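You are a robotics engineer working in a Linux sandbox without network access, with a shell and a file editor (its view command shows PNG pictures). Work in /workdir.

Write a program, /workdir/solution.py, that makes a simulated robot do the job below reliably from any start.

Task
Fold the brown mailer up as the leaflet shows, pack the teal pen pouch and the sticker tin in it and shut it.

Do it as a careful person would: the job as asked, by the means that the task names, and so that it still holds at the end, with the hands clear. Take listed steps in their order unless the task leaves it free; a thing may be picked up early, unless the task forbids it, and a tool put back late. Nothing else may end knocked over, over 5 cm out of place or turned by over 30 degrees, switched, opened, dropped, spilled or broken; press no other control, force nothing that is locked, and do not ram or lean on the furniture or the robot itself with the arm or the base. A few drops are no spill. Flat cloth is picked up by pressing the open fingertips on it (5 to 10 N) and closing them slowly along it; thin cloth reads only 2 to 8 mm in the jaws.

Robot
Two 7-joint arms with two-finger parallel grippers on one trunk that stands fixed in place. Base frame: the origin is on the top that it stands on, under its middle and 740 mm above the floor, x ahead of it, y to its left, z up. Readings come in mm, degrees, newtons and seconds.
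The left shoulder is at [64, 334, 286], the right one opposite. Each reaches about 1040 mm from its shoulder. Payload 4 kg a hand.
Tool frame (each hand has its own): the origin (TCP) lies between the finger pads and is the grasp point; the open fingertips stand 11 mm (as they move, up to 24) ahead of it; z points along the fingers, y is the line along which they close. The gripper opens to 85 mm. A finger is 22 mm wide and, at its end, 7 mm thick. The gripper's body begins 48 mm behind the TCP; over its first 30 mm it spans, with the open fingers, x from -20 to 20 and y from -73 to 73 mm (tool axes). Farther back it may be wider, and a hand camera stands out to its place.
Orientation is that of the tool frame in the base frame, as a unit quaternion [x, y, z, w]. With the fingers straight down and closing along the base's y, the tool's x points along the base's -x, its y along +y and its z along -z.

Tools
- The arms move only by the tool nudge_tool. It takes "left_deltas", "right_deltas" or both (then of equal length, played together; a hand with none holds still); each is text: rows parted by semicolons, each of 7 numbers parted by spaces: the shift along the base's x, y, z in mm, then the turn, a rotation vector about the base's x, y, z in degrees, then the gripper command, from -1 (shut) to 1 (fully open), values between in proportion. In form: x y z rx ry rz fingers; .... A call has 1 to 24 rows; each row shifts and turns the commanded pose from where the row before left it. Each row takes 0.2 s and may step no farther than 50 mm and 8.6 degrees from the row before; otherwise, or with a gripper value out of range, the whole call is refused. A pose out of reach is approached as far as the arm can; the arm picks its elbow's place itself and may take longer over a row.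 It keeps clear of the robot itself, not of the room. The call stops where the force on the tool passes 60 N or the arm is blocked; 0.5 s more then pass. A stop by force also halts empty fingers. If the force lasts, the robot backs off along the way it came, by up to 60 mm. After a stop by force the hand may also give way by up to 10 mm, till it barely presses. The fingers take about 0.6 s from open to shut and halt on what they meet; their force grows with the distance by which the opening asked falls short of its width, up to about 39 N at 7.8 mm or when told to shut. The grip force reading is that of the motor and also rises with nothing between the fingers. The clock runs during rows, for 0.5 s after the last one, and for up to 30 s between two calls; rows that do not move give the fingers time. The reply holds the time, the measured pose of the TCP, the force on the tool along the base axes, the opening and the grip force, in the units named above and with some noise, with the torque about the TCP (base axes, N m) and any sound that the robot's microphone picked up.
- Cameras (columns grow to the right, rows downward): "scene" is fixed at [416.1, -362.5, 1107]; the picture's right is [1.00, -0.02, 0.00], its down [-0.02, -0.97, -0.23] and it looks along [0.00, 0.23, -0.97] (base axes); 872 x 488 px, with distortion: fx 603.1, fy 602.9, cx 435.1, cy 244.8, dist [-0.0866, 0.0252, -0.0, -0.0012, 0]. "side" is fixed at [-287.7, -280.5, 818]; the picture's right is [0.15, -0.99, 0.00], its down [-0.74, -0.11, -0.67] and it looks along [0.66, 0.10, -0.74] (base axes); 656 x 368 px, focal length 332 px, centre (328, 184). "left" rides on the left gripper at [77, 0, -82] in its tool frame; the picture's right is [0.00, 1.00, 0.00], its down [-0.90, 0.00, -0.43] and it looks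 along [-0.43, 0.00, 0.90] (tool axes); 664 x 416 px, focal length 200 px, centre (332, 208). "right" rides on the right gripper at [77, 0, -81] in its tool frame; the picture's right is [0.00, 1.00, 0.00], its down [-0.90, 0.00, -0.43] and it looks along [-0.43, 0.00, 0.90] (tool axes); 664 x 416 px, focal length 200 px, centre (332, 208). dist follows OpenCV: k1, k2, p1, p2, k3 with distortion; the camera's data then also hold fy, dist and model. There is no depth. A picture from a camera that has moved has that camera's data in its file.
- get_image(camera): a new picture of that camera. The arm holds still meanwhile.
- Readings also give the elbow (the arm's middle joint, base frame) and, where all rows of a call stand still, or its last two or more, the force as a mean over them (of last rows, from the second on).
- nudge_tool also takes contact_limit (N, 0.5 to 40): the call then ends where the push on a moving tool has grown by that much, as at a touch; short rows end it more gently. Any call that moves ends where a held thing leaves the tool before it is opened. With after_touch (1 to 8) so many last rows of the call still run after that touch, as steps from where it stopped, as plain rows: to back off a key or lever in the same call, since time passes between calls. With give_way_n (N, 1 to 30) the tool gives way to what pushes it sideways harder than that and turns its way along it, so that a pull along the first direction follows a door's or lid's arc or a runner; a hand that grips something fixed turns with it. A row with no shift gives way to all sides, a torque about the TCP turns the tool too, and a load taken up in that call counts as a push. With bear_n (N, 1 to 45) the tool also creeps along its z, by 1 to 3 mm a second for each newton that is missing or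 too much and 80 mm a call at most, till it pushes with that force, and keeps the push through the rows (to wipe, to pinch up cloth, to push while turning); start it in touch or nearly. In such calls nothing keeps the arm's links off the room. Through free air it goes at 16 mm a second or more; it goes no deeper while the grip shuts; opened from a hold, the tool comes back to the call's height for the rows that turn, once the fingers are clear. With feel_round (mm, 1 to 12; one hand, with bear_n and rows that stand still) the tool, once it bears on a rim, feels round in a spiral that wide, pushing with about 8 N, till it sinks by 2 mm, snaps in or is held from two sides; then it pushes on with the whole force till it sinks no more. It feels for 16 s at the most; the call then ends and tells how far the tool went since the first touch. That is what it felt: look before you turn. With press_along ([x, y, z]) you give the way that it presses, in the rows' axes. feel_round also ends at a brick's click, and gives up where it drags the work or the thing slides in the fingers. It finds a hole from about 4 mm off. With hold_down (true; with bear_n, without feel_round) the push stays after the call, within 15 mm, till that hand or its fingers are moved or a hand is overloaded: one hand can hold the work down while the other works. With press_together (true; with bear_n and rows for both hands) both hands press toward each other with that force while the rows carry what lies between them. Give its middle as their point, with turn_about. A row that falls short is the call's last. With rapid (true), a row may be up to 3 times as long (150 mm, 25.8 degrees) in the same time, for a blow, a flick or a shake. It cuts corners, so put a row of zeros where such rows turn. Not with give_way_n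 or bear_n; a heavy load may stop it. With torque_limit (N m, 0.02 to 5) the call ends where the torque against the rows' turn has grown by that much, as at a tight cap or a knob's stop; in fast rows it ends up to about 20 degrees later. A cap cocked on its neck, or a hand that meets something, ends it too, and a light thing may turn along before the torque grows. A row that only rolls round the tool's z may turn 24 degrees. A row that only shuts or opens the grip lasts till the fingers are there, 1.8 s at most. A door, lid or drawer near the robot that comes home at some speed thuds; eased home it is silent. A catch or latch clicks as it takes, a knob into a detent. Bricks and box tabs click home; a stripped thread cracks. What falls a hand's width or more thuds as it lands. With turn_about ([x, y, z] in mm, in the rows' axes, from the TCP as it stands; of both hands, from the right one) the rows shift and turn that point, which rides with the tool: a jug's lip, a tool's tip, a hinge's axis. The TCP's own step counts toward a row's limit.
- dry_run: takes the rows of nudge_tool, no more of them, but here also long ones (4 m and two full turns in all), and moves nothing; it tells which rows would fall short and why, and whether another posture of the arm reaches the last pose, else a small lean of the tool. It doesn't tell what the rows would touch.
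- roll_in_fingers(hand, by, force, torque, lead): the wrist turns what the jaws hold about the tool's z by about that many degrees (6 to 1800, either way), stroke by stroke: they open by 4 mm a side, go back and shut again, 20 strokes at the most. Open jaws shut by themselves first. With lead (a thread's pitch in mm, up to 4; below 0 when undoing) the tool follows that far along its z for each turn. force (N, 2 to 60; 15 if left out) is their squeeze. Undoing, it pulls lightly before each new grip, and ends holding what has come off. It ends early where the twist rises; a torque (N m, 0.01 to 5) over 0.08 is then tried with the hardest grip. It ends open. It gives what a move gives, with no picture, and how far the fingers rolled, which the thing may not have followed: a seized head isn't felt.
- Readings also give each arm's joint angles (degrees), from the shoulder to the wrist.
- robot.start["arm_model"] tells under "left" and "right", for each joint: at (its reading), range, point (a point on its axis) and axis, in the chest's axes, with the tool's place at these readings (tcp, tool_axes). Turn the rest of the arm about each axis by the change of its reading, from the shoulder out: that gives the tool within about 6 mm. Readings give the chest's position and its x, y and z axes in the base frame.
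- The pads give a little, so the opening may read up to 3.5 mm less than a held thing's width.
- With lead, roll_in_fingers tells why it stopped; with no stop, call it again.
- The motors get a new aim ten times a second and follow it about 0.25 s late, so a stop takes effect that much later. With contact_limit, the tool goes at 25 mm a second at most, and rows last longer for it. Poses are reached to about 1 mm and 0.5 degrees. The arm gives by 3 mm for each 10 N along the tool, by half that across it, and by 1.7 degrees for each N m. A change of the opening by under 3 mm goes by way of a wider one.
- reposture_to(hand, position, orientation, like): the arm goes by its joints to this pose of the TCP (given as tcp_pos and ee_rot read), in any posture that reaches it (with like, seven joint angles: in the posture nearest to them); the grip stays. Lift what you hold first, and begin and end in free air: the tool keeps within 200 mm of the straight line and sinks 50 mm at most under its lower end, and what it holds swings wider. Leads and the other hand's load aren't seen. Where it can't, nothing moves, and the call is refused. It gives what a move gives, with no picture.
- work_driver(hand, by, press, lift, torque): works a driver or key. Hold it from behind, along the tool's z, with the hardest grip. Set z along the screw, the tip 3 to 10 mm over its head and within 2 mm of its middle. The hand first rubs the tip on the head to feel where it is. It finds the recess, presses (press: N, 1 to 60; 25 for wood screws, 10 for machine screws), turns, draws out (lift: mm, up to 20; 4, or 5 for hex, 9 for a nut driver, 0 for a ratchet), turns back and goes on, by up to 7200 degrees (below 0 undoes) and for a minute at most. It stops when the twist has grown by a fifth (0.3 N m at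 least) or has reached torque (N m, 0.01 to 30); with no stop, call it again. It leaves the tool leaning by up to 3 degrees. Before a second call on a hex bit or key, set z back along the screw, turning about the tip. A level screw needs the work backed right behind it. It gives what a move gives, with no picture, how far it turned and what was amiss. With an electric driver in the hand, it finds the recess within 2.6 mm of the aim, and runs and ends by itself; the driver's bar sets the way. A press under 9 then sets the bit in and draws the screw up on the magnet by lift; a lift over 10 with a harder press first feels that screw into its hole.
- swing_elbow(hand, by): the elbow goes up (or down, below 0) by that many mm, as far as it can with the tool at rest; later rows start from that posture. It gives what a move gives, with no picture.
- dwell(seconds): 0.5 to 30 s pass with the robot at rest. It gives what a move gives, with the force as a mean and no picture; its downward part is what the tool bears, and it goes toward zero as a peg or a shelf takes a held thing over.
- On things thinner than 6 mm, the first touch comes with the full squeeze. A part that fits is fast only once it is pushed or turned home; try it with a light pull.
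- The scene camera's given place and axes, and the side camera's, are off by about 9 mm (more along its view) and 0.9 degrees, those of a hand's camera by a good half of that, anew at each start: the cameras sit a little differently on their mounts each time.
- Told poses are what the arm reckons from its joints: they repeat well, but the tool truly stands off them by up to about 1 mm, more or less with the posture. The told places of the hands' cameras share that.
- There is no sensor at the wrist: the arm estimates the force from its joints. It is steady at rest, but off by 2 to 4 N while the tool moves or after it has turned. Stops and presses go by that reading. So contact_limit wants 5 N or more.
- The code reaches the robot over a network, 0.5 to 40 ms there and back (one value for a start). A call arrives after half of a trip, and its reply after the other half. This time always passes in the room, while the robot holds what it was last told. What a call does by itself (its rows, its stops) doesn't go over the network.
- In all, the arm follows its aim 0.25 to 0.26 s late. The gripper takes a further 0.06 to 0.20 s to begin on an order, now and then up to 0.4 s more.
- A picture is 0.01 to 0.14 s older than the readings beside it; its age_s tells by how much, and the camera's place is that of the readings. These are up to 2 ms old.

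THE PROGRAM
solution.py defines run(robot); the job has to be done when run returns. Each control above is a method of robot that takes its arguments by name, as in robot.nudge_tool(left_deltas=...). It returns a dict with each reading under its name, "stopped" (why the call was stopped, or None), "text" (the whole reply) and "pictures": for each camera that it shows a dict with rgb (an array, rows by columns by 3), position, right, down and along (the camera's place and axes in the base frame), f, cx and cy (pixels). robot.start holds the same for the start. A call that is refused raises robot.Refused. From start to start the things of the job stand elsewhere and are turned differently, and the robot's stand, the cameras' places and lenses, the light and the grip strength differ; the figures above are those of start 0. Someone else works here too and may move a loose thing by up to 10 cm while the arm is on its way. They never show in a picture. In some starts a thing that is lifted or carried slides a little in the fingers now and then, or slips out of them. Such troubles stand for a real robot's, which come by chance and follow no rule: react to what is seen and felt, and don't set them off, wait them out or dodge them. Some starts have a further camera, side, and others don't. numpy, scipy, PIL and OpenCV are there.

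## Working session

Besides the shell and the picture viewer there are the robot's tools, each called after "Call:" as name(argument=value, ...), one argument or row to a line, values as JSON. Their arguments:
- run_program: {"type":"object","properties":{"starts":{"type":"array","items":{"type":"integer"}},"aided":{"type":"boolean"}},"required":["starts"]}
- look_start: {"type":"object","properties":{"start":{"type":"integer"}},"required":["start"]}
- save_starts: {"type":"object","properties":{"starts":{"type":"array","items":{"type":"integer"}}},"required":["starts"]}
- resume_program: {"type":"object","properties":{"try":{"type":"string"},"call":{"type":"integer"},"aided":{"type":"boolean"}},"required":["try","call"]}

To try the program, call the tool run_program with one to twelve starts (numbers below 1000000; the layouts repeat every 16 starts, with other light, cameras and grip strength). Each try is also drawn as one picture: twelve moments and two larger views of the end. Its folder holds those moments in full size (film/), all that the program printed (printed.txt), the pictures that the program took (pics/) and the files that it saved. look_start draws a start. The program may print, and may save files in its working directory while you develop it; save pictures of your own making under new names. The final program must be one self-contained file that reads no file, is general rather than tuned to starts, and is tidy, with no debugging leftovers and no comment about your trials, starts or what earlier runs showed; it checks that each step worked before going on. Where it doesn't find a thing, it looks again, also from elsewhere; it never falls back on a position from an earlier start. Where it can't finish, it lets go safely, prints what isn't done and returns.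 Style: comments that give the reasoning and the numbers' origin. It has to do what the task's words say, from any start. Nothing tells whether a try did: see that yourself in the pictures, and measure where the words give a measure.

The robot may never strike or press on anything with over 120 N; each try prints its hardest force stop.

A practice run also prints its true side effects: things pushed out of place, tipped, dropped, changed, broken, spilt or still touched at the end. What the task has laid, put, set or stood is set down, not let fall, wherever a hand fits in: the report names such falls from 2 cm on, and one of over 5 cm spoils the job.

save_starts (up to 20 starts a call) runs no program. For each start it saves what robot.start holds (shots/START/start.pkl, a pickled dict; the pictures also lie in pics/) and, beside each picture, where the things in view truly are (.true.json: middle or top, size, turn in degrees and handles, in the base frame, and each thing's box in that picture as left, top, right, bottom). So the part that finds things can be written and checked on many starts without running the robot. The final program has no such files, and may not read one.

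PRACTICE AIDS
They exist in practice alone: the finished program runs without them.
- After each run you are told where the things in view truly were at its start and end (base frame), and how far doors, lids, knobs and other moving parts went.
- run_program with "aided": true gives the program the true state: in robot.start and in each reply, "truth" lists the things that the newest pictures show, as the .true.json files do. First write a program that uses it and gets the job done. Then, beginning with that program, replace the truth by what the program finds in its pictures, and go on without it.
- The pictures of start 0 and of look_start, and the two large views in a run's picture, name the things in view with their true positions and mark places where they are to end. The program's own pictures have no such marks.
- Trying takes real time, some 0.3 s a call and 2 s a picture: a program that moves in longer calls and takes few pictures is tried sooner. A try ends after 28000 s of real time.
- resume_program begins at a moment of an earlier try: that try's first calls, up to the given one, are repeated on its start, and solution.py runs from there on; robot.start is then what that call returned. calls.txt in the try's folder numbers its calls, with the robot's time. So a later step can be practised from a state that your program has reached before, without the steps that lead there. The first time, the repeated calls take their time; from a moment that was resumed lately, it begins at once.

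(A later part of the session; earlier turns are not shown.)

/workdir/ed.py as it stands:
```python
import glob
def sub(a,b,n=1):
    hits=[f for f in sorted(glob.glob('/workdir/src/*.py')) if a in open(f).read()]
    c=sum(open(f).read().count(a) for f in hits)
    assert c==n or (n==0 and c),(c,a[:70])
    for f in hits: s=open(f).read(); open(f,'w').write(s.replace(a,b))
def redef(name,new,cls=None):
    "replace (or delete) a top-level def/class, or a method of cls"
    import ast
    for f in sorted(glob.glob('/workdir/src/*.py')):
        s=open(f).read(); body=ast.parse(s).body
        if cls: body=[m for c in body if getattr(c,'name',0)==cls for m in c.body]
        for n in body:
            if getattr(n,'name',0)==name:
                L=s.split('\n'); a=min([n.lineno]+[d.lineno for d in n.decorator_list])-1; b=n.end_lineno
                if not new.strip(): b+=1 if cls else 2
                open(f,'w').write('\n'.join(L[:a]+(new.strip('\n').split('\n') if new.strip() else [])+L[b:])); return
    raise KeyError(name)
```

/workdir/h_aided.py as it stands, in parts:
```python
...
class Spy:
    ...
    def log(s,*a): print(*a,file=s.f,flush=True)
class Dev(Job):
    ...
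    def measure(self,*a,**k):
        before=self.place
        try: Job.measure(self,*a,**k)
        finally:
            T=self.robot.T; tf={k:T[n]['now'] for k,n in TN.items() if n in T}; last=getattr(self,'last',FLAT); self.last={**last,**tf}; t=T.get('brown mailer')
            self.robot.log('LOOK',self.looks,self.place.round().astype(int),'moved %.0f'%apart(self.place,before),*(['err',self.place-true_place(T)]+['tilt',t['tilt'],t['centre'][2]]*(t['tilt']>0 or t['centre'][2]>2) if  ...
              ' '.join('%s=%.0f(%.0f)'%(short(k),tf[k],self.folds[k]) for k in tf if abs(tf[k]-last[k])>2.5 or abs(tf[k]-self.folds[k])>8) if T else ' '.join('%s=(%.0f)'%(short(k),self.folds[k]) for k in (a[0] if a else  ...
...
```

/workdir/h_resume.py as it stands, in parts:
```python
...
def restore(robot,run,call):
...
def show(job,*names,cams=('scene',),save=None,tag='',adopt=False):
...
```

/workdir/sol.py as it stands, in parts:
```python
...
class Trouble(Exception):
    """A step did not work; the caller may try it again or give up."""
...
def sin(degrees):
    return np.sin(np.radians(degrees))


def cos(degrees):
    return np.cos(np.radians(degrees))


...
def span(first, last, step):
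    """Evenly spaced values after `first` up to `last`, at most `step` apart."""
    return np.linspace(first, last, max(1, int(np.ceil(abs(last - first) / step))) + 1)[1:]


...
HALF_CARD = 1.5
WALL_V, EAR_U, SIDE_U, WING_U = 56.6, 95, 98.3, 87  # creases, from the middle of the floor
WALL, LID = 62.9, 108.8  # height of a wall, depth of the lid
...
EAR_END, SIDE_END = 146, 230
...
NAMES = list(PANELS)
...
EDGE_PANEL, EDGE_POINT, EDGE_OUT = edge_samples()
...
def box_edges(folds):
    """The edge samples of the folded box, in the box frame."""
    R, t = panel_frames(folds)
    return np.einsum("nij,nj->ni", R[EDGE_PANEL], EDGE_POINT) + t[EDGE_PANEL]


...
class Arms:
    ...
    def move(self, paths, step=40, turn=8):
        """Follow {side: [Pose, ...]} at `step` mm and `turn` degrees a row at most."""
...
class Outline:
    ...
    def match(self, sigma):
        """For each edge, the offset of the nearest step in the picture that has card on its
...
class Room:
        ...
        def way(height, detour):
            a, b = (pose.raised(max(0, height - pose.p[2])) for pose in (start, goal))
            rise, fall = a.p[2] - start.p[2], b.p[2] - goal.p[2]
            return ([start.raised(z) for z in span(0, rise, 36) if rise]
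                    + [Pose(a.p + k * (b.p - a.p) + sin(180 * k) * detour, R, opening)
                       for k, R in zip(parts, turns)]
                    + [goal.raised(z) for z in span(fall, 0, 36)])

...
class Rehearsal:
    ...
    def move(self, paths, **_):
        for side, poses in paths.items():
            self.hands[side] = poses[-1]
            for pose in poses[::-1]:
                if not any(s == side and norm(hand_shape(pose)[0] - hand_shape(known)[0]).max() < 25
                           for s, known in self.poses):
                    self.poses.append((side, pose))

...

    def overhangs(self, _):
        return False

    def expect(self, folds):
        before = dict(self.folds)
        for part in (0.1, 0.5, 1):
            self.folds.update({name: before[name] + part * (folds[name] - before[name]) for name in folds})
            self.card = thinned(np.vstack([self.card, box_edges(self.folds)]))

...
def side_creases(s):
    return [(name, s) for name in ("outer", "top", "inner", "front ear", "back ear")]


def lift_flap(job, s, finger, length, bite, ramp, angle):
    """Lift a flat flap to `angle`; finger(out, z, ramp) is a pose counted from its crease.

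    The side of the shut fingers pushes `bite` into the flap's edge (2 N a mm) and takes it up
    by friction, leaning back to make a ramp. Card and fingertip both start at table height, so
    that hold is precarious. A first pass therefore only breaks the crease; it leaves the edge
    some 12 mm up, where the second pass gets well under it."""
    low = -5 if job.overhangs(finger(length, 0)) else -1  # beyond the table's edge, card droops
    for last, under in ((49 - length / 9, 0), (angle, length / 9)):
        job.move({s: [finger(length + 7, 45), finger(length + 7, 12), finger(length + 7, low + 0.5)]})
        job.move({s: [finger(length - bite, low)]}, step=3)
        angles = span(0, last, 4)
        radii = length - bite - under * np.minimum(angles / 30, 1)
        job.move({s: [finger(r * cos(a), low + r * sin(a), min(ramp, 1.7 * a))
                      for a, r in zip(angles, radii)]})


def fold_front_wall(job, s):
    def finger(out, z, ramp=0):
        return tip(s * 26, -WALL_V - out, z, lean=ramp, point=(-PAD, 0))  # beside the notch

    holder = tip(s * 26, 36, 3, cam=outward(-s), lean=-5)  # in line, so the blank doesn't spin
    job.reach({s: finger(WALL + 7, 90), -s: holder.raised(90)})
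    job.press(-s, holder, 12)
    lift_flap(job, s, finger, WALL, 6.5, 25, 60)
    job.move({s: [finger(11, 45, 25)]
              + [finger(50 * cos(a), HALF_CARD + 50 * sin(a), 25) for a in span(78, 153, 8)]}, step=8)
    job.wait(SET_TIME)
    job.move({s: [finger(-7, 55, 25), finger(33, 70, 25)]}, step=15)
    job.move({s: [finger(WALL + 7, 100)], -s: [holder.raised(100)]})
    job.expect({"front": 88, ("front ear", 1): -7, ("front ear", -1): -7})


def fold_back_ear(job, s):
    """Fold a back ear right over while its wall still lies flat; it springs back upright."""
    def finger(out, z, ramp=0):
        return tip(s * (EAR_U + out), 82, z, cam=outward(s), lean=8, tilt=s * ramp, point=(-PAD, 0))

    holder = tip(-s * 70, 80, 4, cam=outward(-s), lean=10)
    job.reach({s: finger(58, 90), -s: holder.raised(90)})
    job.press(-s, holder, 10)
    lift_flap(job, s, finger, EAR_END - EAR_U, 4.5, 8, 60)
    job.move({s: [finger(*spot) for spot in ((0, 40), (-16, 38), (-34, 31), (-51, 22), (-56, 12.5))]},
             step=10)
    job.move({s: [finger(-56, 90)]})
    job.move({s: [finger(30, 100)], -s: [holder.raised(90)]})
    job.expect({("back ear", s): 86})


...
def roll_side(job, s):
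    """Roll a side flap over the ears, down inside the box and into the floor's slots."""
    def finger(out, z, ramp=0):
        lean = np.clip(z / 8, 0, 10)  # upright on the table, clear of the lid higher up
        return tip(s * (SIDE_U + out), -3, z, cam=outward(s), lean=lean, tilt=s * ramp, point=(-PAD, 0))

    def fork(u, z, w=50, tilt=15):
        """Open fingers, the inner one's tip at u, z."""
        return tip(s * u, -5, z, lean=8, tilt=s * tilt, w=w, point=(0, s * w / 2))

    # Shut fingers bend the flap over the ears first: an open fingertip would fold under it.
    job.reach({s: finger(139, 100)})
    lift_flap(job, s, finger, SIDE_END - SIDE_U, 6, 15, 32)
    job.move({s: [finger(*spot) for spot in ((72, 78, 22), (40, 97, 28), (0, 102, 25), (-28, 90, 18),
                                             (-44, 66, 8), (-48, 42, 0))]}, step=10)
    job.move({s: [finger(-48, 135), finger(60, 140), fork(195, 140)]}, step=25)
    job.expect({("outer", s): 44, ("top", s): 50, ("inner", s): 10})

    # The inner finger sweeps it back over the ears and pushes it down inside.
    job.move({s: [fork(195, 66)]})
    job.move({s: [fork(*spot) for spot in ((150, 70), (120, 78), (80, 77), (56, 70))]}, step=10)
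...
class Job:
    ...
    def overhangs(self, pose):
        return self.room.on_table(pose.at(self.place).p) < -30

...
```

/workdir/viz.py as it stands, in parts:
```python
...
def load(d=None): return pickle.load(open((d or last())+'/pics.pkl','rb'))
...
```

```bash
cd /workdir && python3 - <<'EOF'
from ed import *
redef('lift_flap','''
def lift_flap(job, s, finger, name, length, ramp, angle, curl=0):
    """Lift the flap that ends in the panel `name` to `angle`. finger(out, z, ramp) is a pose
    counted from the flap's crease; a flap with more creases shortens by `curl` on the way.

    The side of the shut fingers pushes 6 mm into the flap's edge (10 N) and takes it up by
    friction, leaning back to make a ramp. While card and fingertip both start on the table, that
    hold is precarious. So a first pass only breaks the crease; it leaves the edge some 12 mm up,
    and the next pass gets well under it."""
    low = -5 if job.overhangs(finger(length, 0)) else -1  # beyond the table's edge, card droops
    for bite in (6, 6, 8, 8):
        raised = job.height(name) > 7
        job.move({s: [finger(length + 7, 12), finger(length + 7, low + 0.5)]})
        job.move({s: [finger(length - bite, low)]}, step=3)
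        angles = span(0, angle if raised else min(angle, 42), 4)
        radii = length - bite - (curl + 5 * raised) * np.minimum(angles / 30, 1)
        job.move({s: [finger(r * cos(a), low + r * sin(a), min(ramp, 1.7 * a))
                      for a, r in zip(angles, radii)]})
        if raised:
            return
        job.move({s: [finger(length + 7, length / 2 + 10)]}, step=10)
        job.measure([name], guesses=[{name: 12}])
    raise Trouble("the flap does not come up")
''')
sub('lift_flap(job, s, finger, WALL, 6.5, 25, 60)','lift_flap(job, s, finger, "front", WALL, ramp=25, angle=60)')
sub('lift_flap(job, s, finger, EAR_END - EAR_U, 4.5, 8, 60)','lift_flap(job, s, finger, ("back ear", s), EAR_END - EAR_U, ramp=8, angle=60)')
sub('lift_flap(job, s, finger, SIDE_END - SIDE_U, 6, 15, 32)','lift_flap(job, s, finger, ("inner", s), SIDE_END - SIDE_U, ramp=15, angle=30, curl=12)')
sub('(SIDE_U + out), -3, z, cam','(SIDE_U + out), 7 - lean, z, cam')
sub('''    def overhangs(self, _):
        return False
''','''    def overhangs(self, _):
        return False

    def height(self, _):
        return 12
''')
sub('''    def expect(self, folds):
        self.folds.update(folds)
''','''    def height(self, name):
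        """How far a panel's highest edge has come up from the table."""
        return box_edges(self.folds)[EDGE_PANEL == NAMES.index(name), 2].max() - HALF_CARD

    def expect(self, folds):
        self.folds.update(folds)
''')
EOF
./mk h_aided.py; cat fake.py
```

```text
"kinematic fake robot: checks the logic of the planner offline"
from data import *
from sol import *
import sol,time,sys
class Fake:
    Refused=KeyError
    def __init__(s):
        s.P={sd:tip(380,sd*260,390,cam=0,w=85) for sd in SIDES}; s.t=0; s.job=None; s.start=s.reply(); s.worst={}
    def reply(s):
        r=dict(stopped=None,clock=s.t,heard='click')
        for sd,h in ARM.items():
            p=s.P[sd]; r.update({h+'_tcp_pos':p.p,h+'_ee_rot':Rotation.from_matrix(p.R).as_quat(),h+'_width':max(p.w,3),h+'_elbow':upright_elbow(sd,p.drawn(HAND).p),h+'_wrist_force':0*Z})
        return r
    def dwell(s,seconds): s.t+=seconds; return s.reply()
    def nudge_tool(s,**kw):
        import traceback; who='>'.join([f.name for f in traceback.extract_stack()[:-1] if f.name not in('move','send','work','go','<module>')][-3:])
        rows={sd:[list(map(float,l.split())) for l in kw[h+'_deltas'].split(';')] for sd,h in ARM.items() if h+'_deltas' in kw}
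        for rr in zip(*rows.values()):
            for sd,r in zip(rows,rr):
                r=np.array(r); assert norm(r[:3])<=50 and norm(r[3:6])<=8.6; p=s.P[sd]; s.P[sd]=Pose(p.p+r[:3],rot(r[3:6],norm(r[3:6]))@p.R,(r[6]+1)*42.5)
                st=s.job.room.strain(sd,*hand_shape(s.P[sd]))
                if st>.7: s.worst['strain '+who]=max(round(st,1),s.worst.get('strain '+who,0))
            a,b=(arm_balls(sd,s.P[sd]) for sd in SIDES); g=least_gap(a[:,:3],a[:,3],b); s.t+=.2
            if g<0: s.worst['gap '+who]=min(round(g),s.worst.get('gap '+who,0))
        s.t+=.5; return s.reply()
class J(Job):
    def survey(s): pass
    def measure(s,*a): pass
    def find(s,thing): return s.things[thing].copy()
    def look(s): pass
    def listen(s): return 2
    def check_held(s,*a): pass
    def transfer(s,thing,side,grasp,source,target,base):
        print('  T',thing.name[-5:],side,'y%.0f lean%.0f'%(grasp.p[1],atan2(grasp.R[1,2],-grasp.R[2,2])),source.astype(int),target.astype(int),end=''); Job.transfer(s,thing,side,grasp,source,target,base)
    def make_way_for(s,hold,path): print('  S',len(s.todo),list(hold),path[-1].astype(int),end=''); Job.make_way_for(s,hold,path)
R=pickle.load(open('rooms2.pkl','rb'))
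for i in map(int,sys.argv[1:]):
    t=time.time(); f=Fake(); j=f.job=J(f); T=truth(i); j.room=R[i][0]; j.place=T['box']; j.things={POUCH:T['pouch'],TIN:T['tin']}; print('==',i,end='')
    try: j.work()
    except Trouble as e: print('TROUBLE',e)
    print('\n   %.0fs sim, %.0fs cpu'%(f.t,time.time()-t),{k:float(v) for k,v in f.worst.items()})
```

Call:
run_program(
  starts=[10,12,0,7,3],
  aided=true,
)

```text
start 10: the program ran to its end; ended at 620 s after 388 calls; force stops 0; side effects: none; picture: runs/036_start10/film.png
truly, at the start (base frame, mm): brown mailer middle [220.0, -52.0, 2.0], turned 100.0 degrees; teal pen pouch middle [231.0, -424.0, 11.0], turned -42.0 degrees; brown mailer inside top [216.0, -53.0, 3.0], turned 100.0 degrees; sticker tin middle [217.0, 341.0, 9.0], turned -146.0 degrees; brown mailer right front ear middle [285.0, 81.0, 2.0], turned to -0.0 degrees (shut 90.0, open 0.0); brown mailer front wall middle [307.0, -37.0, 2.0], turned to 0.0 degrees (shut 90.0, open 0.0); brown mailer left front ear middle [327.0, -155.0, 2.0], turned to -0.0 degrees (shut 90.0, open 0.0)
truly, at the end (base frame, mm): brown mailer middle [338.0, -166.0, 2.0], turned 101.0 degrees; teal pen pouch middle [343.0, -168.0, 14.0], turned 12.0 degrees; brown mailer inside top [334.0, -167.0, 3.0], turned 101.0 degrees; sticker tin middle [347.0, -164.0, 34.0], turned -134.0 degrees; brown mailer left wall top middle [356.0, -260.0, 65.0], turned to 86.5 degrees (shut 90.0, open 0.0); brown mailer right wall top middle [319.0, -73.0, 65.0], turned to 84.3 degrees (shut 90.0, open 0.0); brown mailer left lid wing middle [353.0, -253.0, 45.0], turned to 88.9 degrees (shut 90.0, open 0.0); brown mailer right lid wing middle [319.0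, -81.0, 45.0], turned to 88.9 degrees (shut 90.0, open 0.0); brown mailer left outer wall middle [357.0, -263.0, 33.0], turned to 89.5 degrees (shut 90.0, open 0.0); brown mailer right outer wall middle [319.0, -70.0, 33.0], turned to 89.6 degrees (shut 90.0, open 0.0); brown mailer left inner wall middle [356.0, -256.0, 34.0], turned to 92.8 degrees (shut 90.0, open 0.0); brown mailer right inner wall middle [320.0, -77.0, 34.0], turned to 95.0 degrees (shut 90.0, open 0.0); brown mailer left front ear middle [388.0, -254.0, 32.0], turned to 89.5 degrees (shut 90.0, open 0.0); brown mailer right front ear middle [351.0, -67.0, 32.0], turned to 89.5 degrees (shut 90.0, open 0.0); brown mailer left back ear middle [324.0, -266.0, 33.0], turned to 89.5 degrees (shut 90.0, open 0.0); brown mailer right back ear middle [287.0, -79.0, 33.0], turned to 89.5 degrees (shut 90.0, open 0.0)
truly, parts that move: brown mailer right front ear turns from 90 (shut) to 0 (open) degrees: -0 at the start, -27.9 to 150.5 on the way, 89.5 at the end; brown mailer front wall turns from 90 (shut) to 0 (open) degrees: 0 at the start, 0 to 146.9 on the way, 89 at the end; brown mailer left front ear turns from 90 (shut) to 0 (open) degrees: -0 at the start, -27.9 to 149.6 on the way, 89.5 at the end; brown mailer left inner wall turns from 90 (shut) to 0 (open) degrees: 0 at the start, 0 to 107.5 on the way, 92.8 at the end; brown mailer left wall top turns from 90 (shut) to 0 (open) degrees: 0 at the start, 0 to 99.5 on the way, 86.5 at the end; brown mailer left outer wall turns from 90 (shut) to 0 (open) degrees: -0 at the start, -0.1 to 90.4 on the way, 89.5 at the end; brown mailer left back ear turns from 90 (shut) to 0 (open) degrees: 0 at the start, 0 to 169.7 on the way, 89.5 at the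 end; brown mailer back wall turns from 90 (shut) to 0 (open) degrees: -0 at the start, -0 to 88.7 on the way, 87.6 at the end
fold the left side: the flap does not come up
DONE 619.7

start 12: the program ran to its end; ended at 613 s after 375 calls; force stops 0; side effects: none; picture: runs/036_start12/film.png
truly, at the start (base frame, mm): brown mailer middle [244.0, 123.0, 2.0], turned 116.0 degrees; teal pen pouch middle [200.0, -290.0, 11.0], turned -169.0 degrees; brown mailer inside top [240.0, 121.0, 3.0], turned 116.0 degrees; sticker tin middle [254.0, 371.0, 9.0], turned -120.0 degrees; brown mailer left front ear middle [374.0, 53.0, 2.0], turned to -0.0 degrees (shut 90.0, open 0.0); brown mailer left wall top middle [316.0, -25.0, 2.0], turned to 0.0 degrees (shut 90.0, open 0.0); brown mailer left outer wall middle [301.0, 6.0, 2.0], turned to -0.0 degrees (shut 90.0, open 0.0); brown mailer left inner wall middle [331.0, -56.0, 2.0], turned to 0.0 degrees (shut 90.0, open 0.0); brown mailer front wall middle [323.0, 161.0, 2.0], turned to 0.0 degrees (shut 90.0, open 0.0); brown mailer left back ear middle [218.0, -23.0, 2.0], turned to 0.0 degrees (shut 90.0, open 0.0); brown mailer back wall middle [165.0, 85.0, 2.0], turned to -0.0 degrees (shut 90.0, open 0.0); brown mailer left lid wing middle [135.0, -52.0, 2.0], turned to 0.0 degrees (shut 90.0, open 0.0); brown mailer right front ear middle [270.0, 269.0, 2.0], turned to -0.0 degrees (shut 90.0, open 0.0); brown mailer right outer wall middle [187.0, 240.0, 2.0], turned to -0.0 degrees (shut 90.0, open 0.0); brown mailer lid middle [87.0, 47.0, 2.0], turned to -0.0 degrees (shut 90.0, open 0.0); brown mailer right back ear middle [114.0, 193.0, 2.0], turned to 0.0 degrees (shut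 90.0, open 0.0)
truly, at the end (base frame, mm): brown mailer middle [325.0, 135.0, 2.0], turned 77.0 degrees; teal pen pouch middle [328.0, 131.0, 14.0], turned -12.0 degrees; brown mailer inside top [321.0, 136.0, 3.0], turned 77.0 degrees; sticker tin middle [333.0, 133.0, 34.0], turned -144.0 degrees; brown mailer left wall top middle [303.0, 43.0, 65.0], turned to 85.2 degrees (shut 90.0, open 0.0); brown mailer right wall top middle [347.0, 228.0, 64.0], turned to 92.1 degrees (shut 90.0, open 0.0); brown mailer right lid wing middle [340.0, 222.0, 45.0], turned to 88.9 degrees (shut 90.0, open 0.0); brown mailer left lid wing middle [300.0, 52.0, 45.0], turned to 88.9 degrees (shut 90.0, open 0.0); brown mailer right outer wall middle [348.0, 231.0, 33.0], turned to 89.5 degrees (shut 90.0, open 0.0); brown mailer left outer wall middle [302.0, 39.0, 33.0], turned to 89.5 degrees (shut 90.0, open 0.0); brown mailer left inner wall middle [304.0, 46.0, 34.0], turned to 94.2 degrees (shut 90.0, open 0.0); brown mailer right inner wall middle [346.0, 224.0, 33.0], turned to 87.3 degrees (shut 90.0, open 0.0); brown mailer left front ear middle [336.0, 35.0, 34.0], turned to 89.5 degrees (shut 90.0, open 0.0); brown mailer right front ear middle [380.0, 220.0, 34.0], turned to 89.5 degrees (shut 90.0, open 0.0); brown mailer left back ear middle [270.0, 51.0, 34.0], turned to 89.5 degrees (shut 90.0, open 0.0); brown mailer lid middle [318.0, 137.0, 69.0], turned to 90.8 degrees (shut 90.0, open 0.0)
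truly, parts that move: brown mailer left front ear turns from 90 (shut) to 0 (open) degrees: -0 at the start, -27.9 to 150.4 on the way, 89.5 at the end; brown mailer left wall top turns from 90 (shut) to 0 (open) degrees: 0 at the start, 0 to 94.2 on the way, 85.2 at the end; brown mailer left outer wall turns from 90 (shut) to 0 (open) degrees: -0 at the start, -0 to 90.4 on the way, 89.5 at the end; brown mailer left inner wall turns from 90 (shut) to 0 (open) degrees: 0 at the start, 0 to 108.5 on the way, 94.2 at the end; brown mailer front wall turns from 90 (shut) to 0 (open) degrees: 0 at the start, -0.1 to 147 on the way, 85.6 at the end; brown mailer left back ear turns from 90 (shut) to 0 (open) degrees: 0 at the start, 0 to 170.2 on the way, 89.5 at the end; brown mailer back wall turns from 90 (shut) to 0 (open) degrees: -0 at the start, -0 to 89.4 on the way, 84.7 at the end; brown mailer left lid wing turns from 90 (shut) to 0 (open) degrees: 0 at the start, 0 to 96.2 on the way, 88.9 at the end
fold the left back ear: the flap does not come up
DONE 612.5

start 0: the program ran to its end; ended at 688 s after 409 calls; force stops 0; side effects: none; picture: runs/036_start0/film.png
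truly, at the start (base frame, mm): brown mailer middle [431.0, -230.0, 2.0], turned -29.0 degrees; teal pen pouch middle [18.0, -120.0, 11.0], turned 90.0 degrees; brown mailer inside top [433.0, -227.0, 3.0], turned -29.0 degrees; sticker tin middle [822.0, -46.0, 9.0], turned 119.0 degrees; mailer leaflet middle [440.0, 177.0, 133.0], turned -12.0 degrees; brown mailer left lid wing middle [420.0, -24.0, 2.0], turned to 0.0 degrees (shut 90.0, open 0.0); brown mailer left back ear middle [369.0, -96.0, 2.0], turned to 0.0 degrees (shut 90.0, open 0.0); brown mailer lid middle [516.0, -78.0, 2.0], turned to -0.0 degrees (shut 90.0, open 0.0); brown mailer tuck flap middle [557.0, -6.0, 2.0], turned to -0.0 degrees (shut 90.0, open 0.0); brown mailer left wall top middle [287.0, -150.0, 2.0], turned to 0.0 degrees (shut 90.0, open 0.0); brown mailer left inner wall middle [257.0, -133.0, 2.0], turned to 0.0 degrees (shut 90.0, open 0.0); brown mailer left outer wall middle [317.0, -167.0, 2.0], turned to -0.0 degrees (shut 90.0, open 0.0); brown mailer back wall middle [474.0, -154.0, 2.0], turned to -0.0 degrees (shut 90.0, open 0.0); brown mailer right front ear middle [493.0, -365.0, 2.0], turned to -0.0 degrees (shut 90.0, open 0.0); brown mailer front wall middle [388.0, -307.0, 2.0], turned to 0.0 degrees (shut 90.0, open 0.0); brown mailer left front ear middle [284.0, -247.0, 2.0], turned to -0.0 degrees (shut 90.0, open 0.0)
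truly, at the end (base frame, mm): brown mailer middle [334.0, -161.0, 2.0], turned 103.0 degrees; teal pen pouch middle [338.0, -162.0, 14.0], turned -167.0 degrees; brown mailer inside top [330.0, -162.0, 3.0], turned 103.0 degrees; sticker tin middle [337.0, -160.0, 34.0], turned -48.0 degrees; brown mailer right wall top middle [312.0, -69.0, 65.0], turned to 82.1 degrees (shut 90.0, open 0.0); brown mailer left wall top middle [357.0, -254.0, 65.0], turned to 90.0 degrees (shut 90.0, open 0.0); brown mailer left lid wing middle [350.0, -248.0, 45.0], turned to 88.9 degrees (shut 90.0, open 0.0); brown mailer right lid wing middle [309.0, -78.0, 45.0], turned to 88.9 degrees (shut 90.0, open 0.0); brown mailer left outer wall middle [357.0, -257.0, 33.0], turned to 89.5 degrees (shut 90.0, open 0.0); brown mailer right outer wall middle [311.0, -66.0, 33.0], turned to 89.6 degrees (shut 90.0, open 0.0); brown mailer right inner wall middle [313.0, -73.0, 34.0], turned to 97.1 degrees (shut 90.0, open 0.0); brown mailer left inner wall middle [356.0, -250.0, 34.0], turned to 89.3 degrees (shut 90.0, open 0.0); brown mailer right front ear middle [345.0, -61.0, 34.0], turned to 89.5 degrees (shut 90.0, open 0.0); brown mailer left back ear middle [323.0, -262.0, 34.0], turned to 89.5 degrees (shut 90.0, open 0.0); brown mailer left front ear middle [389.0, -246.0, 34.0], turned to 89.5 degrees (shut 90.0, open 0.0); brown mailer right back ear middle [279.0, -77.0, 34.0], turned to 89.5 degrees (shut 90.0, open 0.0)
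truly, parts that move: brown mailer left lid wing turns from 90 (shut) to 0 (open) degrees: 0 at the start, -0.1 to 96.5 on the way, 88.9 at the end; brown mailer left back ear turns from 90 (shut) to 0 (open) degrees: 0 at the start, 0 to 169.4 on the way, 89.5 at the end; brown mailer lid turns from 90 (shut) to 0 (open) degrees: -0 at the start, -3 to 90.5 on the way, 90.5 at the end; brown mailer tuck flap turns from 90 (shut) to 0 (open) degrees: -0 at the start, -0.1 to 104.8 on the way, 87.2 at the end; brown mailer left wall top turns from 90 (shut) to 0 (open) degrees: 0 at the start, 0 to 99.4 on the way, 90 at the end; brown mailer left inner wall turns from 90 (shut) to 0 (open) degrees: 0 at the start, -0.1 to 106.9 on the way, 89.3 at the end; brown mailer left outer wall turns from 90 (shut) to 0 (open) degrees: -0 at the start, -0 to 90.4 on the way, 89.5 at the end; brown mailer back wall turns from 90 (shut) to 0 (open) degrees: -0 at the start, -0 to 89.7 on the way, 85.3 at the end
fold the right back ear: the flap does not come up
DONE 687.4

start 7: the program ran to its end; ended at 665 s after 397 calls; force stops 0; side effects: none; picture: runs/036_start7/film.png
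truly, at the start (base frame, mm): brown mailer middle [186.0, 14.0, 2.0], turned 86.0 degrees; teal pen pouch middle [8.0, -208.0, 11.0], turned 74.0 degrees; brown mailer inside top [182.0, 14.0, 3.0], turned 86.0 degrees; sticker tin middle [226.0, 372.0, 9.0], turned -145.0 degrees; brown mailer front wall middle [274.0, 8.0, 2.0], turned to 0.0 degrees (shut 90.0, open 0.0); brown mailer left front ear middle [264.0, -112.0, 2.0], turned to -0.0 degrees (shut 90.0, open 0.0); brown mailer right front ear middle [282.0, 127.0, 2.0], turned to -0.0 degrees (shut 90.0, open 0.0); brown mailer left outer wall middle [177.0, -115.0, 2.0], turned to -0.0 degrees (shut 90.0, open 0.0); brown mailer left wall top middle [174.0, -150.0, 2.0], turned to 0.0 degrees (shut 90.0, open 0.0); brown mailer left inner wall middle [171.0, -184.0, 2.0], turned to 0.0 degrees (shut 90.0, open 0.0); brown mailer right outer wall middle [196.0, 144.0, 2.0], turned to -0.0 degrees (shut 90.0, open 0.0); brown mailer right wall top middle [199.0, 179.0, 2.0], turned to 0.0 degrees (shut 90.0, open 0.0); brown mailer right inner wall middle [201.0, 213.0, 2.0], turned to 0.0 degrees (shut 90.0, open 0.0); brown mailer back wall middle [98.0, 21.0, 2.0], turned to -0.0 degrees (shut 90.0, open 0.0); brown mailer left back ear middle [91.0, -99.0, 2.0], turned to 0.0 degrees (shut 90.0, open 0.0)
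truly, at the end (base frame, mm): brown mailer middle [290.0, -14.0, 2.0], turned 99.0 degrees; teal pen pouch middle [290.0, -19.0, 14.0], turned 10.0 degrees; brown mailer inside top [286.0, -15.0, 3.0], turned 99.0 degrees; brown mailer left wall top middle [305.0, -109.0, 65.0], turned to 81.4 degrees (shut 90.0, open 0.0); brown mailer right wall top middle [275.0, 80.0, 65.0], turned to 85.2 degrees (shut 90.0, open 0.0); brown mailer left lid wing middle [298.0, -102.0, 46.0], turned to 88.9 degrees (shut 90.0, open 0.0); brown mailer right lid wing middle [270.0, 71.0, 46.0], turned to 88.9 degrees (shut 90.0, open 0.0); brown mailer right outer wall middle [275.0, 83.0, 33.0], turned to 89.5 degrees (shut 90.0, open 0.0); brown mailer left outer wall middle [306.0, -112.0, 33.0], turned to 89.6 degrees (shut 90.0, open 0.0); brown mailer left inner wall middle [305.0, -105.0, 35.0], turned to 97.9 degrees (shut 90.0, open 0.0); brown mailer right inner wall middle [276.0, 76.0, 34.0], turned to 94.1 degrees (shut 90.0, open 0.0); brown mailer right front ear middle [310.0, 85.0, 34.0], turned to 89.4 degrees (shut 90.0, open 0.0); brown mailer left front ear middle [340.0, -103.0, 34.0], turned to 89.4 degrees (shut 90.0, open 0.0); brown mailer left back ear middle [271.0, -114.0, 34.0], turned to 89.4 degrees (shut 90.0, open 0.0); brown mailer right back ear middle [241.0, 74.0, 34.0], turned to 89.4 degrees (shut 90.0, open 0.0); brown mailer lid middle [282.0, -16.0, 69.0], turned to 91.3 degrees (shut 90.0, open 0.0)
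truly, parts that move: brown mailer front wall turns from 90 (shut) to 0 (open) degrees: 0 at the start, 0 to 150.1 on the way, 83.6 at the end; brown mailer left front ear turns from 90 (shut) to 0 (open) degrees: -0 at the start, -41.4 to 149.5 on the way, 89.4 at the end; brown mailer right front ear turns from 90 (shut) to 0 (open) degrees: -0 at the start, -41.4 to 149.8 on the way, 89.4 at the end; brown mailer left outer wall turns from 90 (shut) to 0 (open) degrees: -0 at the start, -0.2 to 90.4 on the way, 89.6 at the end; brown mailer left wall top turns from 90 (shut) to 0 (open) degrees: 0 at the start, 0 to 90.5 on the way, 81.4 at the end; brown mailer left inner wall turns from 90 (shut) to 0 (open) degrees: 0 at the start, 0 to 109.1 on the way, 97.9 at the end; brown mailer right outer wall turns from 90 (shut) to 0 (open) degrees: -0 at the start, -0.5 to 90.2 on the way, 89.5 at the end; brown mailer right wall top turns from 90 (shut) to 0 (open) degrees: 0 at the start, 0 to 99.3 on the way, 85.2 at the end
DONE 664.5

start 3: the program ran to its end; ended at 525 s after 311 calls; force stops 0; side effects: none; picture: runs/036_start3/film.png
truly, at the start (base frame, mm): brown mailer middle [206.0, -102.0, 2.0], turned 56.0 degrees; teal pen pouch middle [265.0, -399.0, 11.0], turned -36.0 degrees; brown mailer inside top [203.0, -100.0, 3.0], turned 56.0 degrees; sticker tin middle [62.0, 220.0, 9.0], turned -25.0 degrees; brown mailer right front ear middle [345.0, -51.0, 2.0], turned to -0.0 degrees (shut 90.0, open 0.0); brown mailer front wall middle [279.0, -151.0, 2.0], turned to 0.0 degrees (shut 90.0, open 0.0); brown mailer right wall top middle [298.0, 35.0, 2.0], turned to 0.0 degrees (shut 90.0, open 0.0); brown mailer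 right outer wall middle [279.0, 6.0, 2.0], turned to -0.0 degrees (shut 90.0, open 0.0); brown mailer right inner wall middle [317.0, 63.0, 2.0], turned to 0.0 degrees (shut 90.0, open 0.0); brown mailer right back ear middle [201.0, 46.0, 2.0], turned to 0.0 degrees (shut 90.0, open 0.0)
truly, at the end (base frame, mm): brown mailer middle [313.0, -144.0, 2.0], turned 100.0 degrees; teal pen pouch middle [325.0, -534.0, 11.0], turned 180.0 degrees; brown mailer inside top [309.0, -145.0, 3.0], turned 100.0 degrees; sticker tin middle [62.0, 220.0, 9.0], turned -25.0 degrees; brown mailer tuck flap middle [236.0, -158.0, 201.0], turned to -0.0 degrees (shut 90.0, open 0.0); brown mailer left lid wing middle [264.0, -265.0, 119.0], turned to -0.2 degrees (shut 90.0, open 0.0); brown mailer lid middle [245.0, -156.0, 119.0], turned to -0.9 degrees (shut 90.0, open 0.0); brown mailer left wall top middle [329.0, -238.0, 64.0], turned to 91.8 degrees (shut 90.0, open 0.0); brown mailer left front ear middle [360.0, -233.0, 32.0], turned to 89.5 degrees (shut 90.0, open 0.0); brown mailer left outer wall middle [330.0, -241.0, 33.0], turned to 89.5 degrees (shut 90.0, open 0.0); brown mailer left inner wall middle [328.0, -234.0, 33.0], turned to 87.5 degrees (shut 90.0, open 0.0); brown mailer left back ear middle [295.0, -244.0, 34.0], turned to 89.6 degrees (shut 90.0, open 0.0); brown mailer right lid wing middle [226.0, -48.0, 119.0], turned to 0.1 degrees (shut 90.0, open 0.0); brown mailer front wall middle [368.0, -135.0, 33.0], turned to 89.8 degrees (shut 90.0, open 0.0); brown mailer back wall middle [254.0, -155.0, 33.0], turned to 84.5 degrees (shut 90.0, open 0.0); brown mailer right inner wall middle [292.0, -26.0, 83.0], turned to 18.5 degrees (shut 90.0,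 open 0.0)
truly, parts that move: brown mailer right front ear turns from 90 (shut) to 0 (open) degrees: -0 at the start, -39.9 to 149.6 on the way, 89.3 at the end; brown mailer front wall turns from 90 (shut) to 0 (open) degrees: 0 at the start, 0 to 149.7 on the way, 89.8 at the end; brown mailer right wall top turns from 90 (shut) to 0 (open) degrees: 0 at the start, -0.1 to 112.4 on the way, 52.4 at the end; brown mailer right outer wall turns from 90 (shut) to 0 (open) degrees: -0 at the start, -0 to 90.4 on the way, 51 at the end; brown mailer right inner wall turns from 90 (shut) to 0 (open) degrees: 0 at the start, -0.1 to 109.4 on the way, 18.5 at the end; brown mailer right back ear turns from 90 (shut) to 0 (open) degrees: 0 at the start, -0.1 to 170.7 on the way, 84.8 at the end; brown mailer left front ear turns from 90 (shut) to 0 (open) degrees: -0 at the start, -39.9 to 148.9 on the way, 89.5 at the end; brown mailer left inner wall turns from 90 (shut) to 0 (open) degrees: 0 at the start, 0 to 107.9 on the way, 87.5 at the end
fold the right back ear: the flap does not come up
fold the left side: the side's tabs did not click home
fold the left side: the side's tabs did not click home
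FAIL fold the left side 311 SystemError('third try')
```

```bash
cd /workdir; cat > lo <<'EOF'
#!/bin/bash
# lo RUN START: compact overview (only looks with news)
python3 - "$@" <<'P'
import sys,glob,re
for st in sys.argv[2:]:
    f=glob.glob('/workdir/runs/*%s_start%s/log.txt'%(sys.argv[1],st))[0]; n=0; out='#### %s'%st
    for l in open(f):
        l=l.rstrip()
        m=re.match(r'(\d+) \d+s (\S*)',l)
        if m:
            n=m[1]
            if '|' in l: out+=' {%s %s}'%(n,l.split('|',1)[1].replace('stopped: stopped in','').replace('heard:','').strip()[:60])
        elif l.startswith('====='): out+='\n%s %s:'%(n,l[6:].replace('fold the ',''))
        elif l.startswith('LOOK'):
            m=re.match(r'LOOK (\d+) \[(.*?)\] moved (\d+) (?:err \[(.*?)\])?(.*)',l+' '); e=[float(x) for x in (m[4] or '0').split()]
            if m[5].strip() or int(m[3])>4 or max(map(abs,e))>2: out+=' L%s%s%s %s;'%(m[1],' mv'+m[3] if int(m[3])>4 else '',' ERR%s'%e if max(map(abs,e))>2 else '',m[5].strip())
        elif l.startswith(('TROUBLE','SIGHT','TRANSFER')): out+='\n    '+re.sub(r'\s+',' ',l).replace('.0','').replace('. ',' ')[:170]
    print(out)
P
EOF
chmod +x lo; ./lo 036 3 10 12
```

```text
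#### 3
3 front wall:
    TRANSFER pen pouch -1 [ 0 -10.2 29.7] [ 0 0.5 -0.9] [ 266.5 -396.5 145 ] [ 325 -540 0.] 0
    SIGHT 2 pen pouch expected [ 266.5 -396.5 145 ] seen [ 268 -395 145.] true ([265, -399, 11], -36, 0) L7 ERR[-2.2, -0.3, -0.1] front=15(16); L8 front=90(90) fe+=-20(-20) fe-=-20(-22);
57 left back ear: L10 be+=11(21); L11 be+=86(86);
80 right back ear: L13 be-=13(-1); L14 be-=22(-1); L15 be-=23(-1); L16 be-=25(1);
    TROUBLE the flap does not come up L17 mv6 ;
122 right back ear: L19 be-=86(95);
138 front ears: L21 fe+=90(92) fe-=89(87);
156 raise the back wall: L23 back=89(90) be+=90(89); L24 mv9 t-=7(0) i-=8(-1); L25 mv7 i-=8(17); {216 click, click} L26 mv9 be+=86(89) be-=90(90) o-=90(90) t-=94(90) i-=85(90);
219 left side: L27 back=85(85); L31 i+=16(17);
    TROUBLE the side's tabs did not click home L32 i+=63(4);
273 left side: L33 fe+=89(103) o+=51(49) t+=50(49) i+=63(8); L34 i+=63(7); {300 row 2 (left hand): the held thing left the tool; the command}
    TROUBLE the side's tabs did not click home L35 i+=18(14);
308 left side:
#### 10
3 front wall: L5 front=15(16); L6 front=88(88) fe+=-13(-13) fe-=-13(-15);
40 left back ear: L8 be+=12(-6); L9 be+=22(11); L10 be+=86(79);
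70 right back ear: L12 be-=14(27); L13 be-=86(86);
93 front ears: L15 fe+=90(92) fe-=89(89);
110 raise the back wall: L17 back=88(89) be+=90(88); L18 mv7 ERR[-0.6, -2.2, 0.4] t-=7(0) i-=4(15); {163 click, click} L19 mv5 be+=86(86) be-=89(90) o-=90(90) t-=88(90) i-=91(90);
166 left side: L20 back=84(84); L21 front=90(90); L24 i+=12(5);
    TROUBLE the flap does not come up
227 left side: {256 click, click} L31 be+=90(90) o+=90(90) t+=85(90) i+=94(90);
259 pack the pen pouch:
    TRANSFER pen pouch -1 [ 0 -10.2 29.7] [ 0 0.5 -0.9] [ 234.5 -422.5 138 ] [ 325 -505 0.] 0
    SIGHT 33 pen pouch expected [ 234.5 -422.5 138 ] seen [ 235 -421 139.] true ([231, -424, 11], -42, 0)
    TRANSFER pen pouch -1 [ 0 0 31.4] [ 0 0 -1.] [ 325 -505 0.] [ 324.1 -164.1 189 ] 7.5
    SIGHT 35 pen pouch expected [ 325 -505 0.] seen [ 326.5 -503.5 -1 ] true ([326, -501, 11], 180, 0)
298 pack the sticker tin:
    TRANSFER sticker tin 1 [ 0 -8.8 28.2] [ 0 0.4 -0.9] [218 341 90.] [ 323.6 -164.4 99 ] 25
    SIGHT 39 sticker tin expected [218 341 0.] seen [215 340 0.] true ([217, 341, 9], -146, 0)
320 crease the tuck flap: L43 lid=1(0) tuck=38(36);
339 wings in: L45 mv8 back=88(88) lid=58(59) tuck=28(26) w+=88(89) w-=88(88);
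361 shut the lid: L47 ERR[-6.8, -2.1, -0.0] w+=89(76); L48 mv8 w+=89(76);
#### 12
3 front wall:
    TRANSFER sticker tin 1 [ 0 -5.4 29.1] [ 0 0.3 -1 ] [254 372 100.] [325 510 30.] 0
    SIGHT 2 sticker tin expected [254 372 0.] seen [255 371 0.] true ([254, 371, 9], -120, 0) L7 front=14(15); L8 front=88(87) fe+=-13(-12) fe-=-13(-15);
55 left back ear: L10 be+=14(-6); L11 be+=21(-3); L12 be+=23(-3); L13 be+=24(-2);
    TROUBLE the flap does not come up L14 mv6 ;
97 left back ear: L16 be+=86(87);
113 right back ear: L18 fe+=-13(-4) be-=11(12); L19 fe+=-13(-4) be-=86(89);
136 front ears: L20 fe+=-13(-4); L21 fe+=89(90) fe-=90(89);
153 raise the back wall: L23 mv5 back=89(89) be-=89(82); L24 mv9 i+=16(16) be-=92(96); {204 click, click} L25 mv12 be+=90(90) o+=90(90) t+=94(90) i+=86(90) be-=86(91);
209 right side: L26 back=85(84); L27 front=90(90); L30 i-=9(15); {258 click, click} L31 ERR[-0.0, -2.1, 0.1] be-=90(90) o-=90(90) t-=86(90) i-=94(90);
261 pack the pen pouch: L32 ERR[0.3, -2.5, -0.0] ;
    TRANSFER pen pouch 1 [ 0 4.3 31.4] [ 0 -0.2 -1 ] [ 202.5 -288.5 10 ] [309.7 136.9 170.3] 7.5
    SIGHT 33 pen pouch expected [ 202.5 -288.5 10 ] seen [ 201 -292 10.] true ([200, -290, 11], -169, 0) L35 front=86(86);
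285 pack the sticker tin:
    TRANSFER sticker tin 1 [ 0 0 29.3] [ 0 0 -1.] [325 510 30.] [307.7 136.8 79.8] 25
    SIGHT 37 sticker tin expected [325 510 30.] seen [325 511 0.] true ([325, 511, 9], 170, 0)
307 crease the tuck flap: L41 lid=1(0) tuck=38(39);
326 wings in: L43 mv10 lid=60(60) tuck=28(26) w+=88(96) w-=88(86);
348 shut the lid: L44 w+=88(98); L45 ERR[-7.2, 0.0, 0.7] lid=91(83) w+=89(98) w-=89(75); L46 ERR[-5.6, -0.5, 0.3] w+=89(97) w-=89(75);
```

```bash
cd /workdir && ./lo 036 0 7; grep -E "fold_other_side>roll|roll_side>press" runs/036_start3/log.txt | tail -26 | cut -c1-150
```

```text
#### 0
3 front wall: L5 front=12(14); L6 front=89(90) fe+=-20(-22) fe-=-20(-20);
42 left back ear: L8 be+=14(16); L9 be+=86(57);
65 left back ear: L11 be+=90(91);
81 right back ear: L13 be-=13(-2); L14 be-=20(-3); L15 be-=22(-5); L16 be-=24(-5);
    TROUBLE the flap does not come up L17 mv5 ;
123 right back ear: L19 be-=86(92);
139 front ears: L23 fe+=89(89) fe-=90(87);
169 raise the back wall: L25 ERR[-2.3, 1.4, 0.3] back=90(91); L26 mv6 ERR[-2.3, 0.1, 0.1] t-=3(0) i-=1(13); {222 click, click} L27 mv7 ERR[-2.6, -0.3, 0.1] be-=90(90) o-=90(90) t-=92(90) i-=88(90);
225 left side: L28 back=84(89); L30 ERR[-0.7, -2.3, -0.0] i+=16(18); {261 click, click} L31 mv6 ERR[-2.7, -0.7, 0.5] o+=90(90) t+=82(90) i+=97(90);
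264 pack the pen pouch:
    TRANSFER pen pouch 1 [ 0 -10.2 29.7] [ 0 0.5 -0.9] [ 20.5 -120.5 91 ] [ 150 -120 180.] 0
    SIGHT 35 pen pouch expected [ 20.5 -120.5 91 ] seen [ 19 -119 90.] true ([18, -120, 11], 90, 0)
    TRANSFER pen pouch -1 [ 0 -4.3 31.4] [ 0 0.2 -1 ] [ 150 -120 180.] [ 320.4 -161.1 189.7] 7.5
    SIGHT 37 pen pouch expected [ 150 -120 180.] seen [ 151.5 -120.5 0 ] true ([150, -121, 11], -180, 0) L39 front=86(89);
316 pack the sticker tin:
    TRANSFER sticker tin -1 [ 0 -8.8 28.2] [ 0 0.4 -0.9] [821 -47 270.] [ 317.2 -160.2 100.7] 25
    SIGHT 41 sticker tin expected [821 -47 0.] seen [823 -45 0.] true ([822, -46, 9], 119, 0)
341 crease the tuck flap: L45 lid=1(0) tuck=38(36);
360 wings in: L47 mv5 lid=60(56) tuck=29(31) w+=88(88) w-=88(89);
382 shut the lid: L49 mv5 ERR[-6.3, -1.8, -0.4] ; L50 ERR[-5.5, -1.2, -0.0] w+=89(75);
#### 7
3 front wall:
    TRANSFER sticker tin 1 [ 0 -10.4 27.5] [ 0 0.5 -0.9] [228 372 60.] [255 615 30.] 0
    SIGHT 2 sticker tin expected [228 372 0.] seen [226 372 0.] true ([226, 372, 9], -145, 0) L7 front=14(16); L8 front=90(89) fe+=-21(-22) fe-=-21(-21);
54 left back ear: L10 be+=12(12); L11 be+=86(97);
77 right back ear: L15 be-=12(27); L16 be-=86(87);
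113 front ears: L18 fe+=90(91) fe-=90(91);
131 raise the back wall: L22 back=89(89) be-=90(88); L23 mv5 i+=-0(11) be-=91(79); {194 click, click} L24 mv6 be+=89(90) o+=90(90) t+=90(90) i+=90(90) be-=86(86);
201 right side: L25 back=84(84); L29 t-=4(0) i-=5(14); {251 click, click} L30 ERR[1.2, -2.1, -0.1] be-=90(90) o-=90(90) t-=81(90) i-=98(90);
254 pack the pen pouch: L31 t-=81(90); L32 t-=81(90); L33 t-=81(90);
    TRANSFER pen pouch -1 [ 0 -45.1 29.7] [ 0 0.5 -0.9] [ 13.5 -204.5 254 ] [ 290 -260 180.] 0
    SIGHT 34 pen pouch expected [ 13.5 -204.5 74 ] seen [ 5 -204 73.] true ([8, -208, 11], 74, 0)
    TRANSFER pen pouch 1 [ 0 0 31.4] [ 0 0 -1.] [ 290 -260 360.] [275 -20.6 9.8] 7.5
    SIGHT 36 pen pouch expected [ 290 -260 180.] seen [ 288.5 -263.5 177 ] true ([288, -263, 11], -1, 0) L38 mv6 front=83(83) t-=81(90);
307 pack the sticker tin: L39 t-=81(90);
    TRANSFER sticker tin 1 [ 0 0 29.3] [ 0 0 -1.] [255 615 40.] [274.4 -17.7 99.6] 25
    SIGHT 40 sticker tin expected [255 615 30.] seen [255 615 0.] true ([255, 615, 9], -176, 0) L42 t-=81(90);
329 crease the tuck flap: L43 ERR[0.5, -2.1, 0.0] t-=81(90); L44 lid=1(0) tuck=38(35) t-=81(90);
348 wings in: L45 t-=81(90); L46 mv8 lid=61(60) tuck=28(25) w+=88(87) w-=88(88) t-=81(90);
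370 shut the lid: L47 tuck=28(46) t-=81(90); L48 mv5 ERR[-5.3, -2.7, 0.0] lid=91(86) w+=89(75) w-=89(77) t-=81(90); L49 ERR[-4.3, -2.6, 0.0] w+=89(75) w-=89(77) t-=81(90);
216 381s roll_side>press l[90 30 25] F[0 4 9] w3 r*[-92 -4 67] F[-4 4 20] w0 | heard: click, click
258 429s fold_other_side>roll_side l*[60 1 44] F[-1 4 4] w0 r[-94 -5 29] F[-6 0 12] w10
259 434s fold_other_side>roll_side l*[219 -3 134] F[0 3 -2] w50 r[-93 -5 29] F[-5 1 14] w10
260 435s fold_other_side>roll_side l*[219 -3 59] F[0 6 -2] w50 r[-93 -5 29] F[-6 -1 12] w10
261 438s fold_other_side>roll_side l*[79 -3 64] F[-0 7 1] w50 r[-93 -4 29] F[-4 0 10] w10
262 441s fold_other_side>roll_side l*[78 -4 33] F[2 5 3] w48 r[-93 -4 29] F[-5 3 12] w10
263 443s fold_other_side>roll_side l*[92 -5 19] F[-2 6 9] w20 r[-93 -4 29] F[-5 -1 14] w10
264 445s fold_other_side>roll_side l*[96 -5 19] F[4 4 2] w10 r[-94 -4 29] F[-6 0 10] w10
265 446s fold_other_side>roll_side l*[95 -5 13] F[-0 5 -1] w36 r[-93 -4 29] F[-5 2 10] w10
266 447s fold_other_side>roll_side l*[96 -4 79] F[-0 5 -1] w36 r[-93 -4 29] F[-5 2 8] w10
267 448s roll_side>press l*[93 -4 78] F[-1 5 -1] w0 r[-93 -3 29] F[-4 2 8] w10
268 450s roll_side>press l*[91 -5 68] F[1 8 18] w0 r[-93 -3 29] F[-4 2 9] w10
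269 451s fold_other_side>roll_side l*[94 -4 110] F[-0 7 -1] w0 r[-92 -3 29] F[-3 1 12] w10
292 483s fold_other_side>roll_side l*[50 -1 60] F[-8 1 28] w0 r[-93 -4 29] F[-5 2 8] w10
293 488s fold_other_side>roll_side l*[219 -4 134] F[0 5 -2] w51 r[-93 -4 29] F[-4 2 12] w10
294 489s fold_other_side>roll_side l*[219 -4 59] F[0 4 1] w50 r[-93 -4 29] F[-3 5 15] w10
295 493s fold_other_side>roll_side l*[84 -5 72] F[10 7 17] w53 r[-94 -4 29] F[-4 4 12] w10
296 495s fold_other_side>roll_side l*[76 -5 36] F[-1 8 6] w54 r[-95 -5 29] F[-8 1 13] w10
297 502s fold_other_side>roll_side l*[93 -6 25] F[1 10 16] w56 r[-95 -5 29] F[-6 -0 11] w10
298 509s fold_other_side>roll_side l*[93 -6 29] F[1 5 5] w51 r[-95 -5 28] F[-6 4 7] w10
299 510s fold_other_side>roll_side l*[94 -6 25] F[3 9 22] w52 r[-95 -5 29] F[-7 1 12] w10
300 511s fold_other_side>roll_side l*[93 -6 59] F[-0 6 1] w39 r[-94 -5 29] F[-3 1 1] w10 | stopped: stopped in row 2 (left hand): the held thing left 
301 511s fold_other_side>roll_side l*[97 -5 76] F[-2 6 -0] w37 r*[-94 -5 29] F[-4 3 14] w10
302 512s roll_side>press l*[98 -5 77] F[4 4 4] w16 r[-94 -5 28] F[-5 4 9] w10
303 514s roll_side>press l*[101 -5 59] F[12 6 14] w17 r[-96 -5 28] F[-9 1 8] w10
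304 515s fold_other_side>roll_side l*[97 -5 108] F[1 5 1] w7 r[-96 -5 28] F[-9 2 12] w10
```

```bash
cd /workdir && ./lg 036 3 243 258 | cut -c1-150; cat > x.py <<'EOF'
def run(robot):
    run,call,s=('036_start3',257,1)
    job=restore(robot,run,call); job.place=pickle.load(open('/workdir/runs/'+run+'/look32.pkl','rb'))['place']
    move=job.move; k=[0]
    def m(*a,**kw): move(*a,**kw); k[0]+=1; show(job,*side_creases(s),'front','back',cams=('left','right'),save='%02d'%k[0])
    job.move=m; job.reach=lambda *a:0; globals()['lift_flap']=lambda *a,**k:0
    try: roll_side(job,s)
    except Trouble as e: print(e)
EOF
./mk h_aided.py h_resume.py x.py
```

```text
243 408s fold_other_side l[141 -11 131] F[-1 5 -0] w0 r*[-96 -5 30] F[-5 3 10] w10
244 411s go>travel l*[248 -3 100] F[-1 3 1] w0 r[-96 -5 30] F[-4 1 13] w10
LOOK 30 [ 312 -142  100] moved 2 err [-0.4 -0.9 -0.3] 
248 413s roll_side>lift_flap l*[248 6 0] F[-1 0 3] w0 r[-94 -5 30] F[-3 4 12] w10
249 414s roll_side>lift_flap l*[240 8 0] F[9 5 7] w0 r[-95 -5 30] F[-4 3 11] w10
250 417s roll_side>lift_flap l*[210 2 52] F[3 3 -1] w0 r[-97 -6 29] F[-10 1 15] w10
251 418s roll_side>lift_flap l*[249 -2 76] F[-1 4 0] w0 r[-95 -6 29] F[-7 0 10] w10
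LOOK 31 [ 314 -143  100] moved 2 err [-0.2 -1.1 -0.1] i+=16(17)
255 420s roll_side>lift_flap l*[248 8 0] F[1 4 2] w0 r[-94 -5 29] F[-7 0 12] w10
256 422s roll_side>lift_flap l*[239 8 0] F[5 5 4] w0 r[-94 -5 29] F[-7 -0 11] w10
257 424s roll_side>lift_flap l*[204 1 51] F[1 2 -2] w0 r[-94 -5 29] F[-6 1 13] w10
258 429s fold_other_side>roll_side l*[60 1 44] F[-1 4 4] w0 r[-94 -5 29] F[-6 0 12] w10
```

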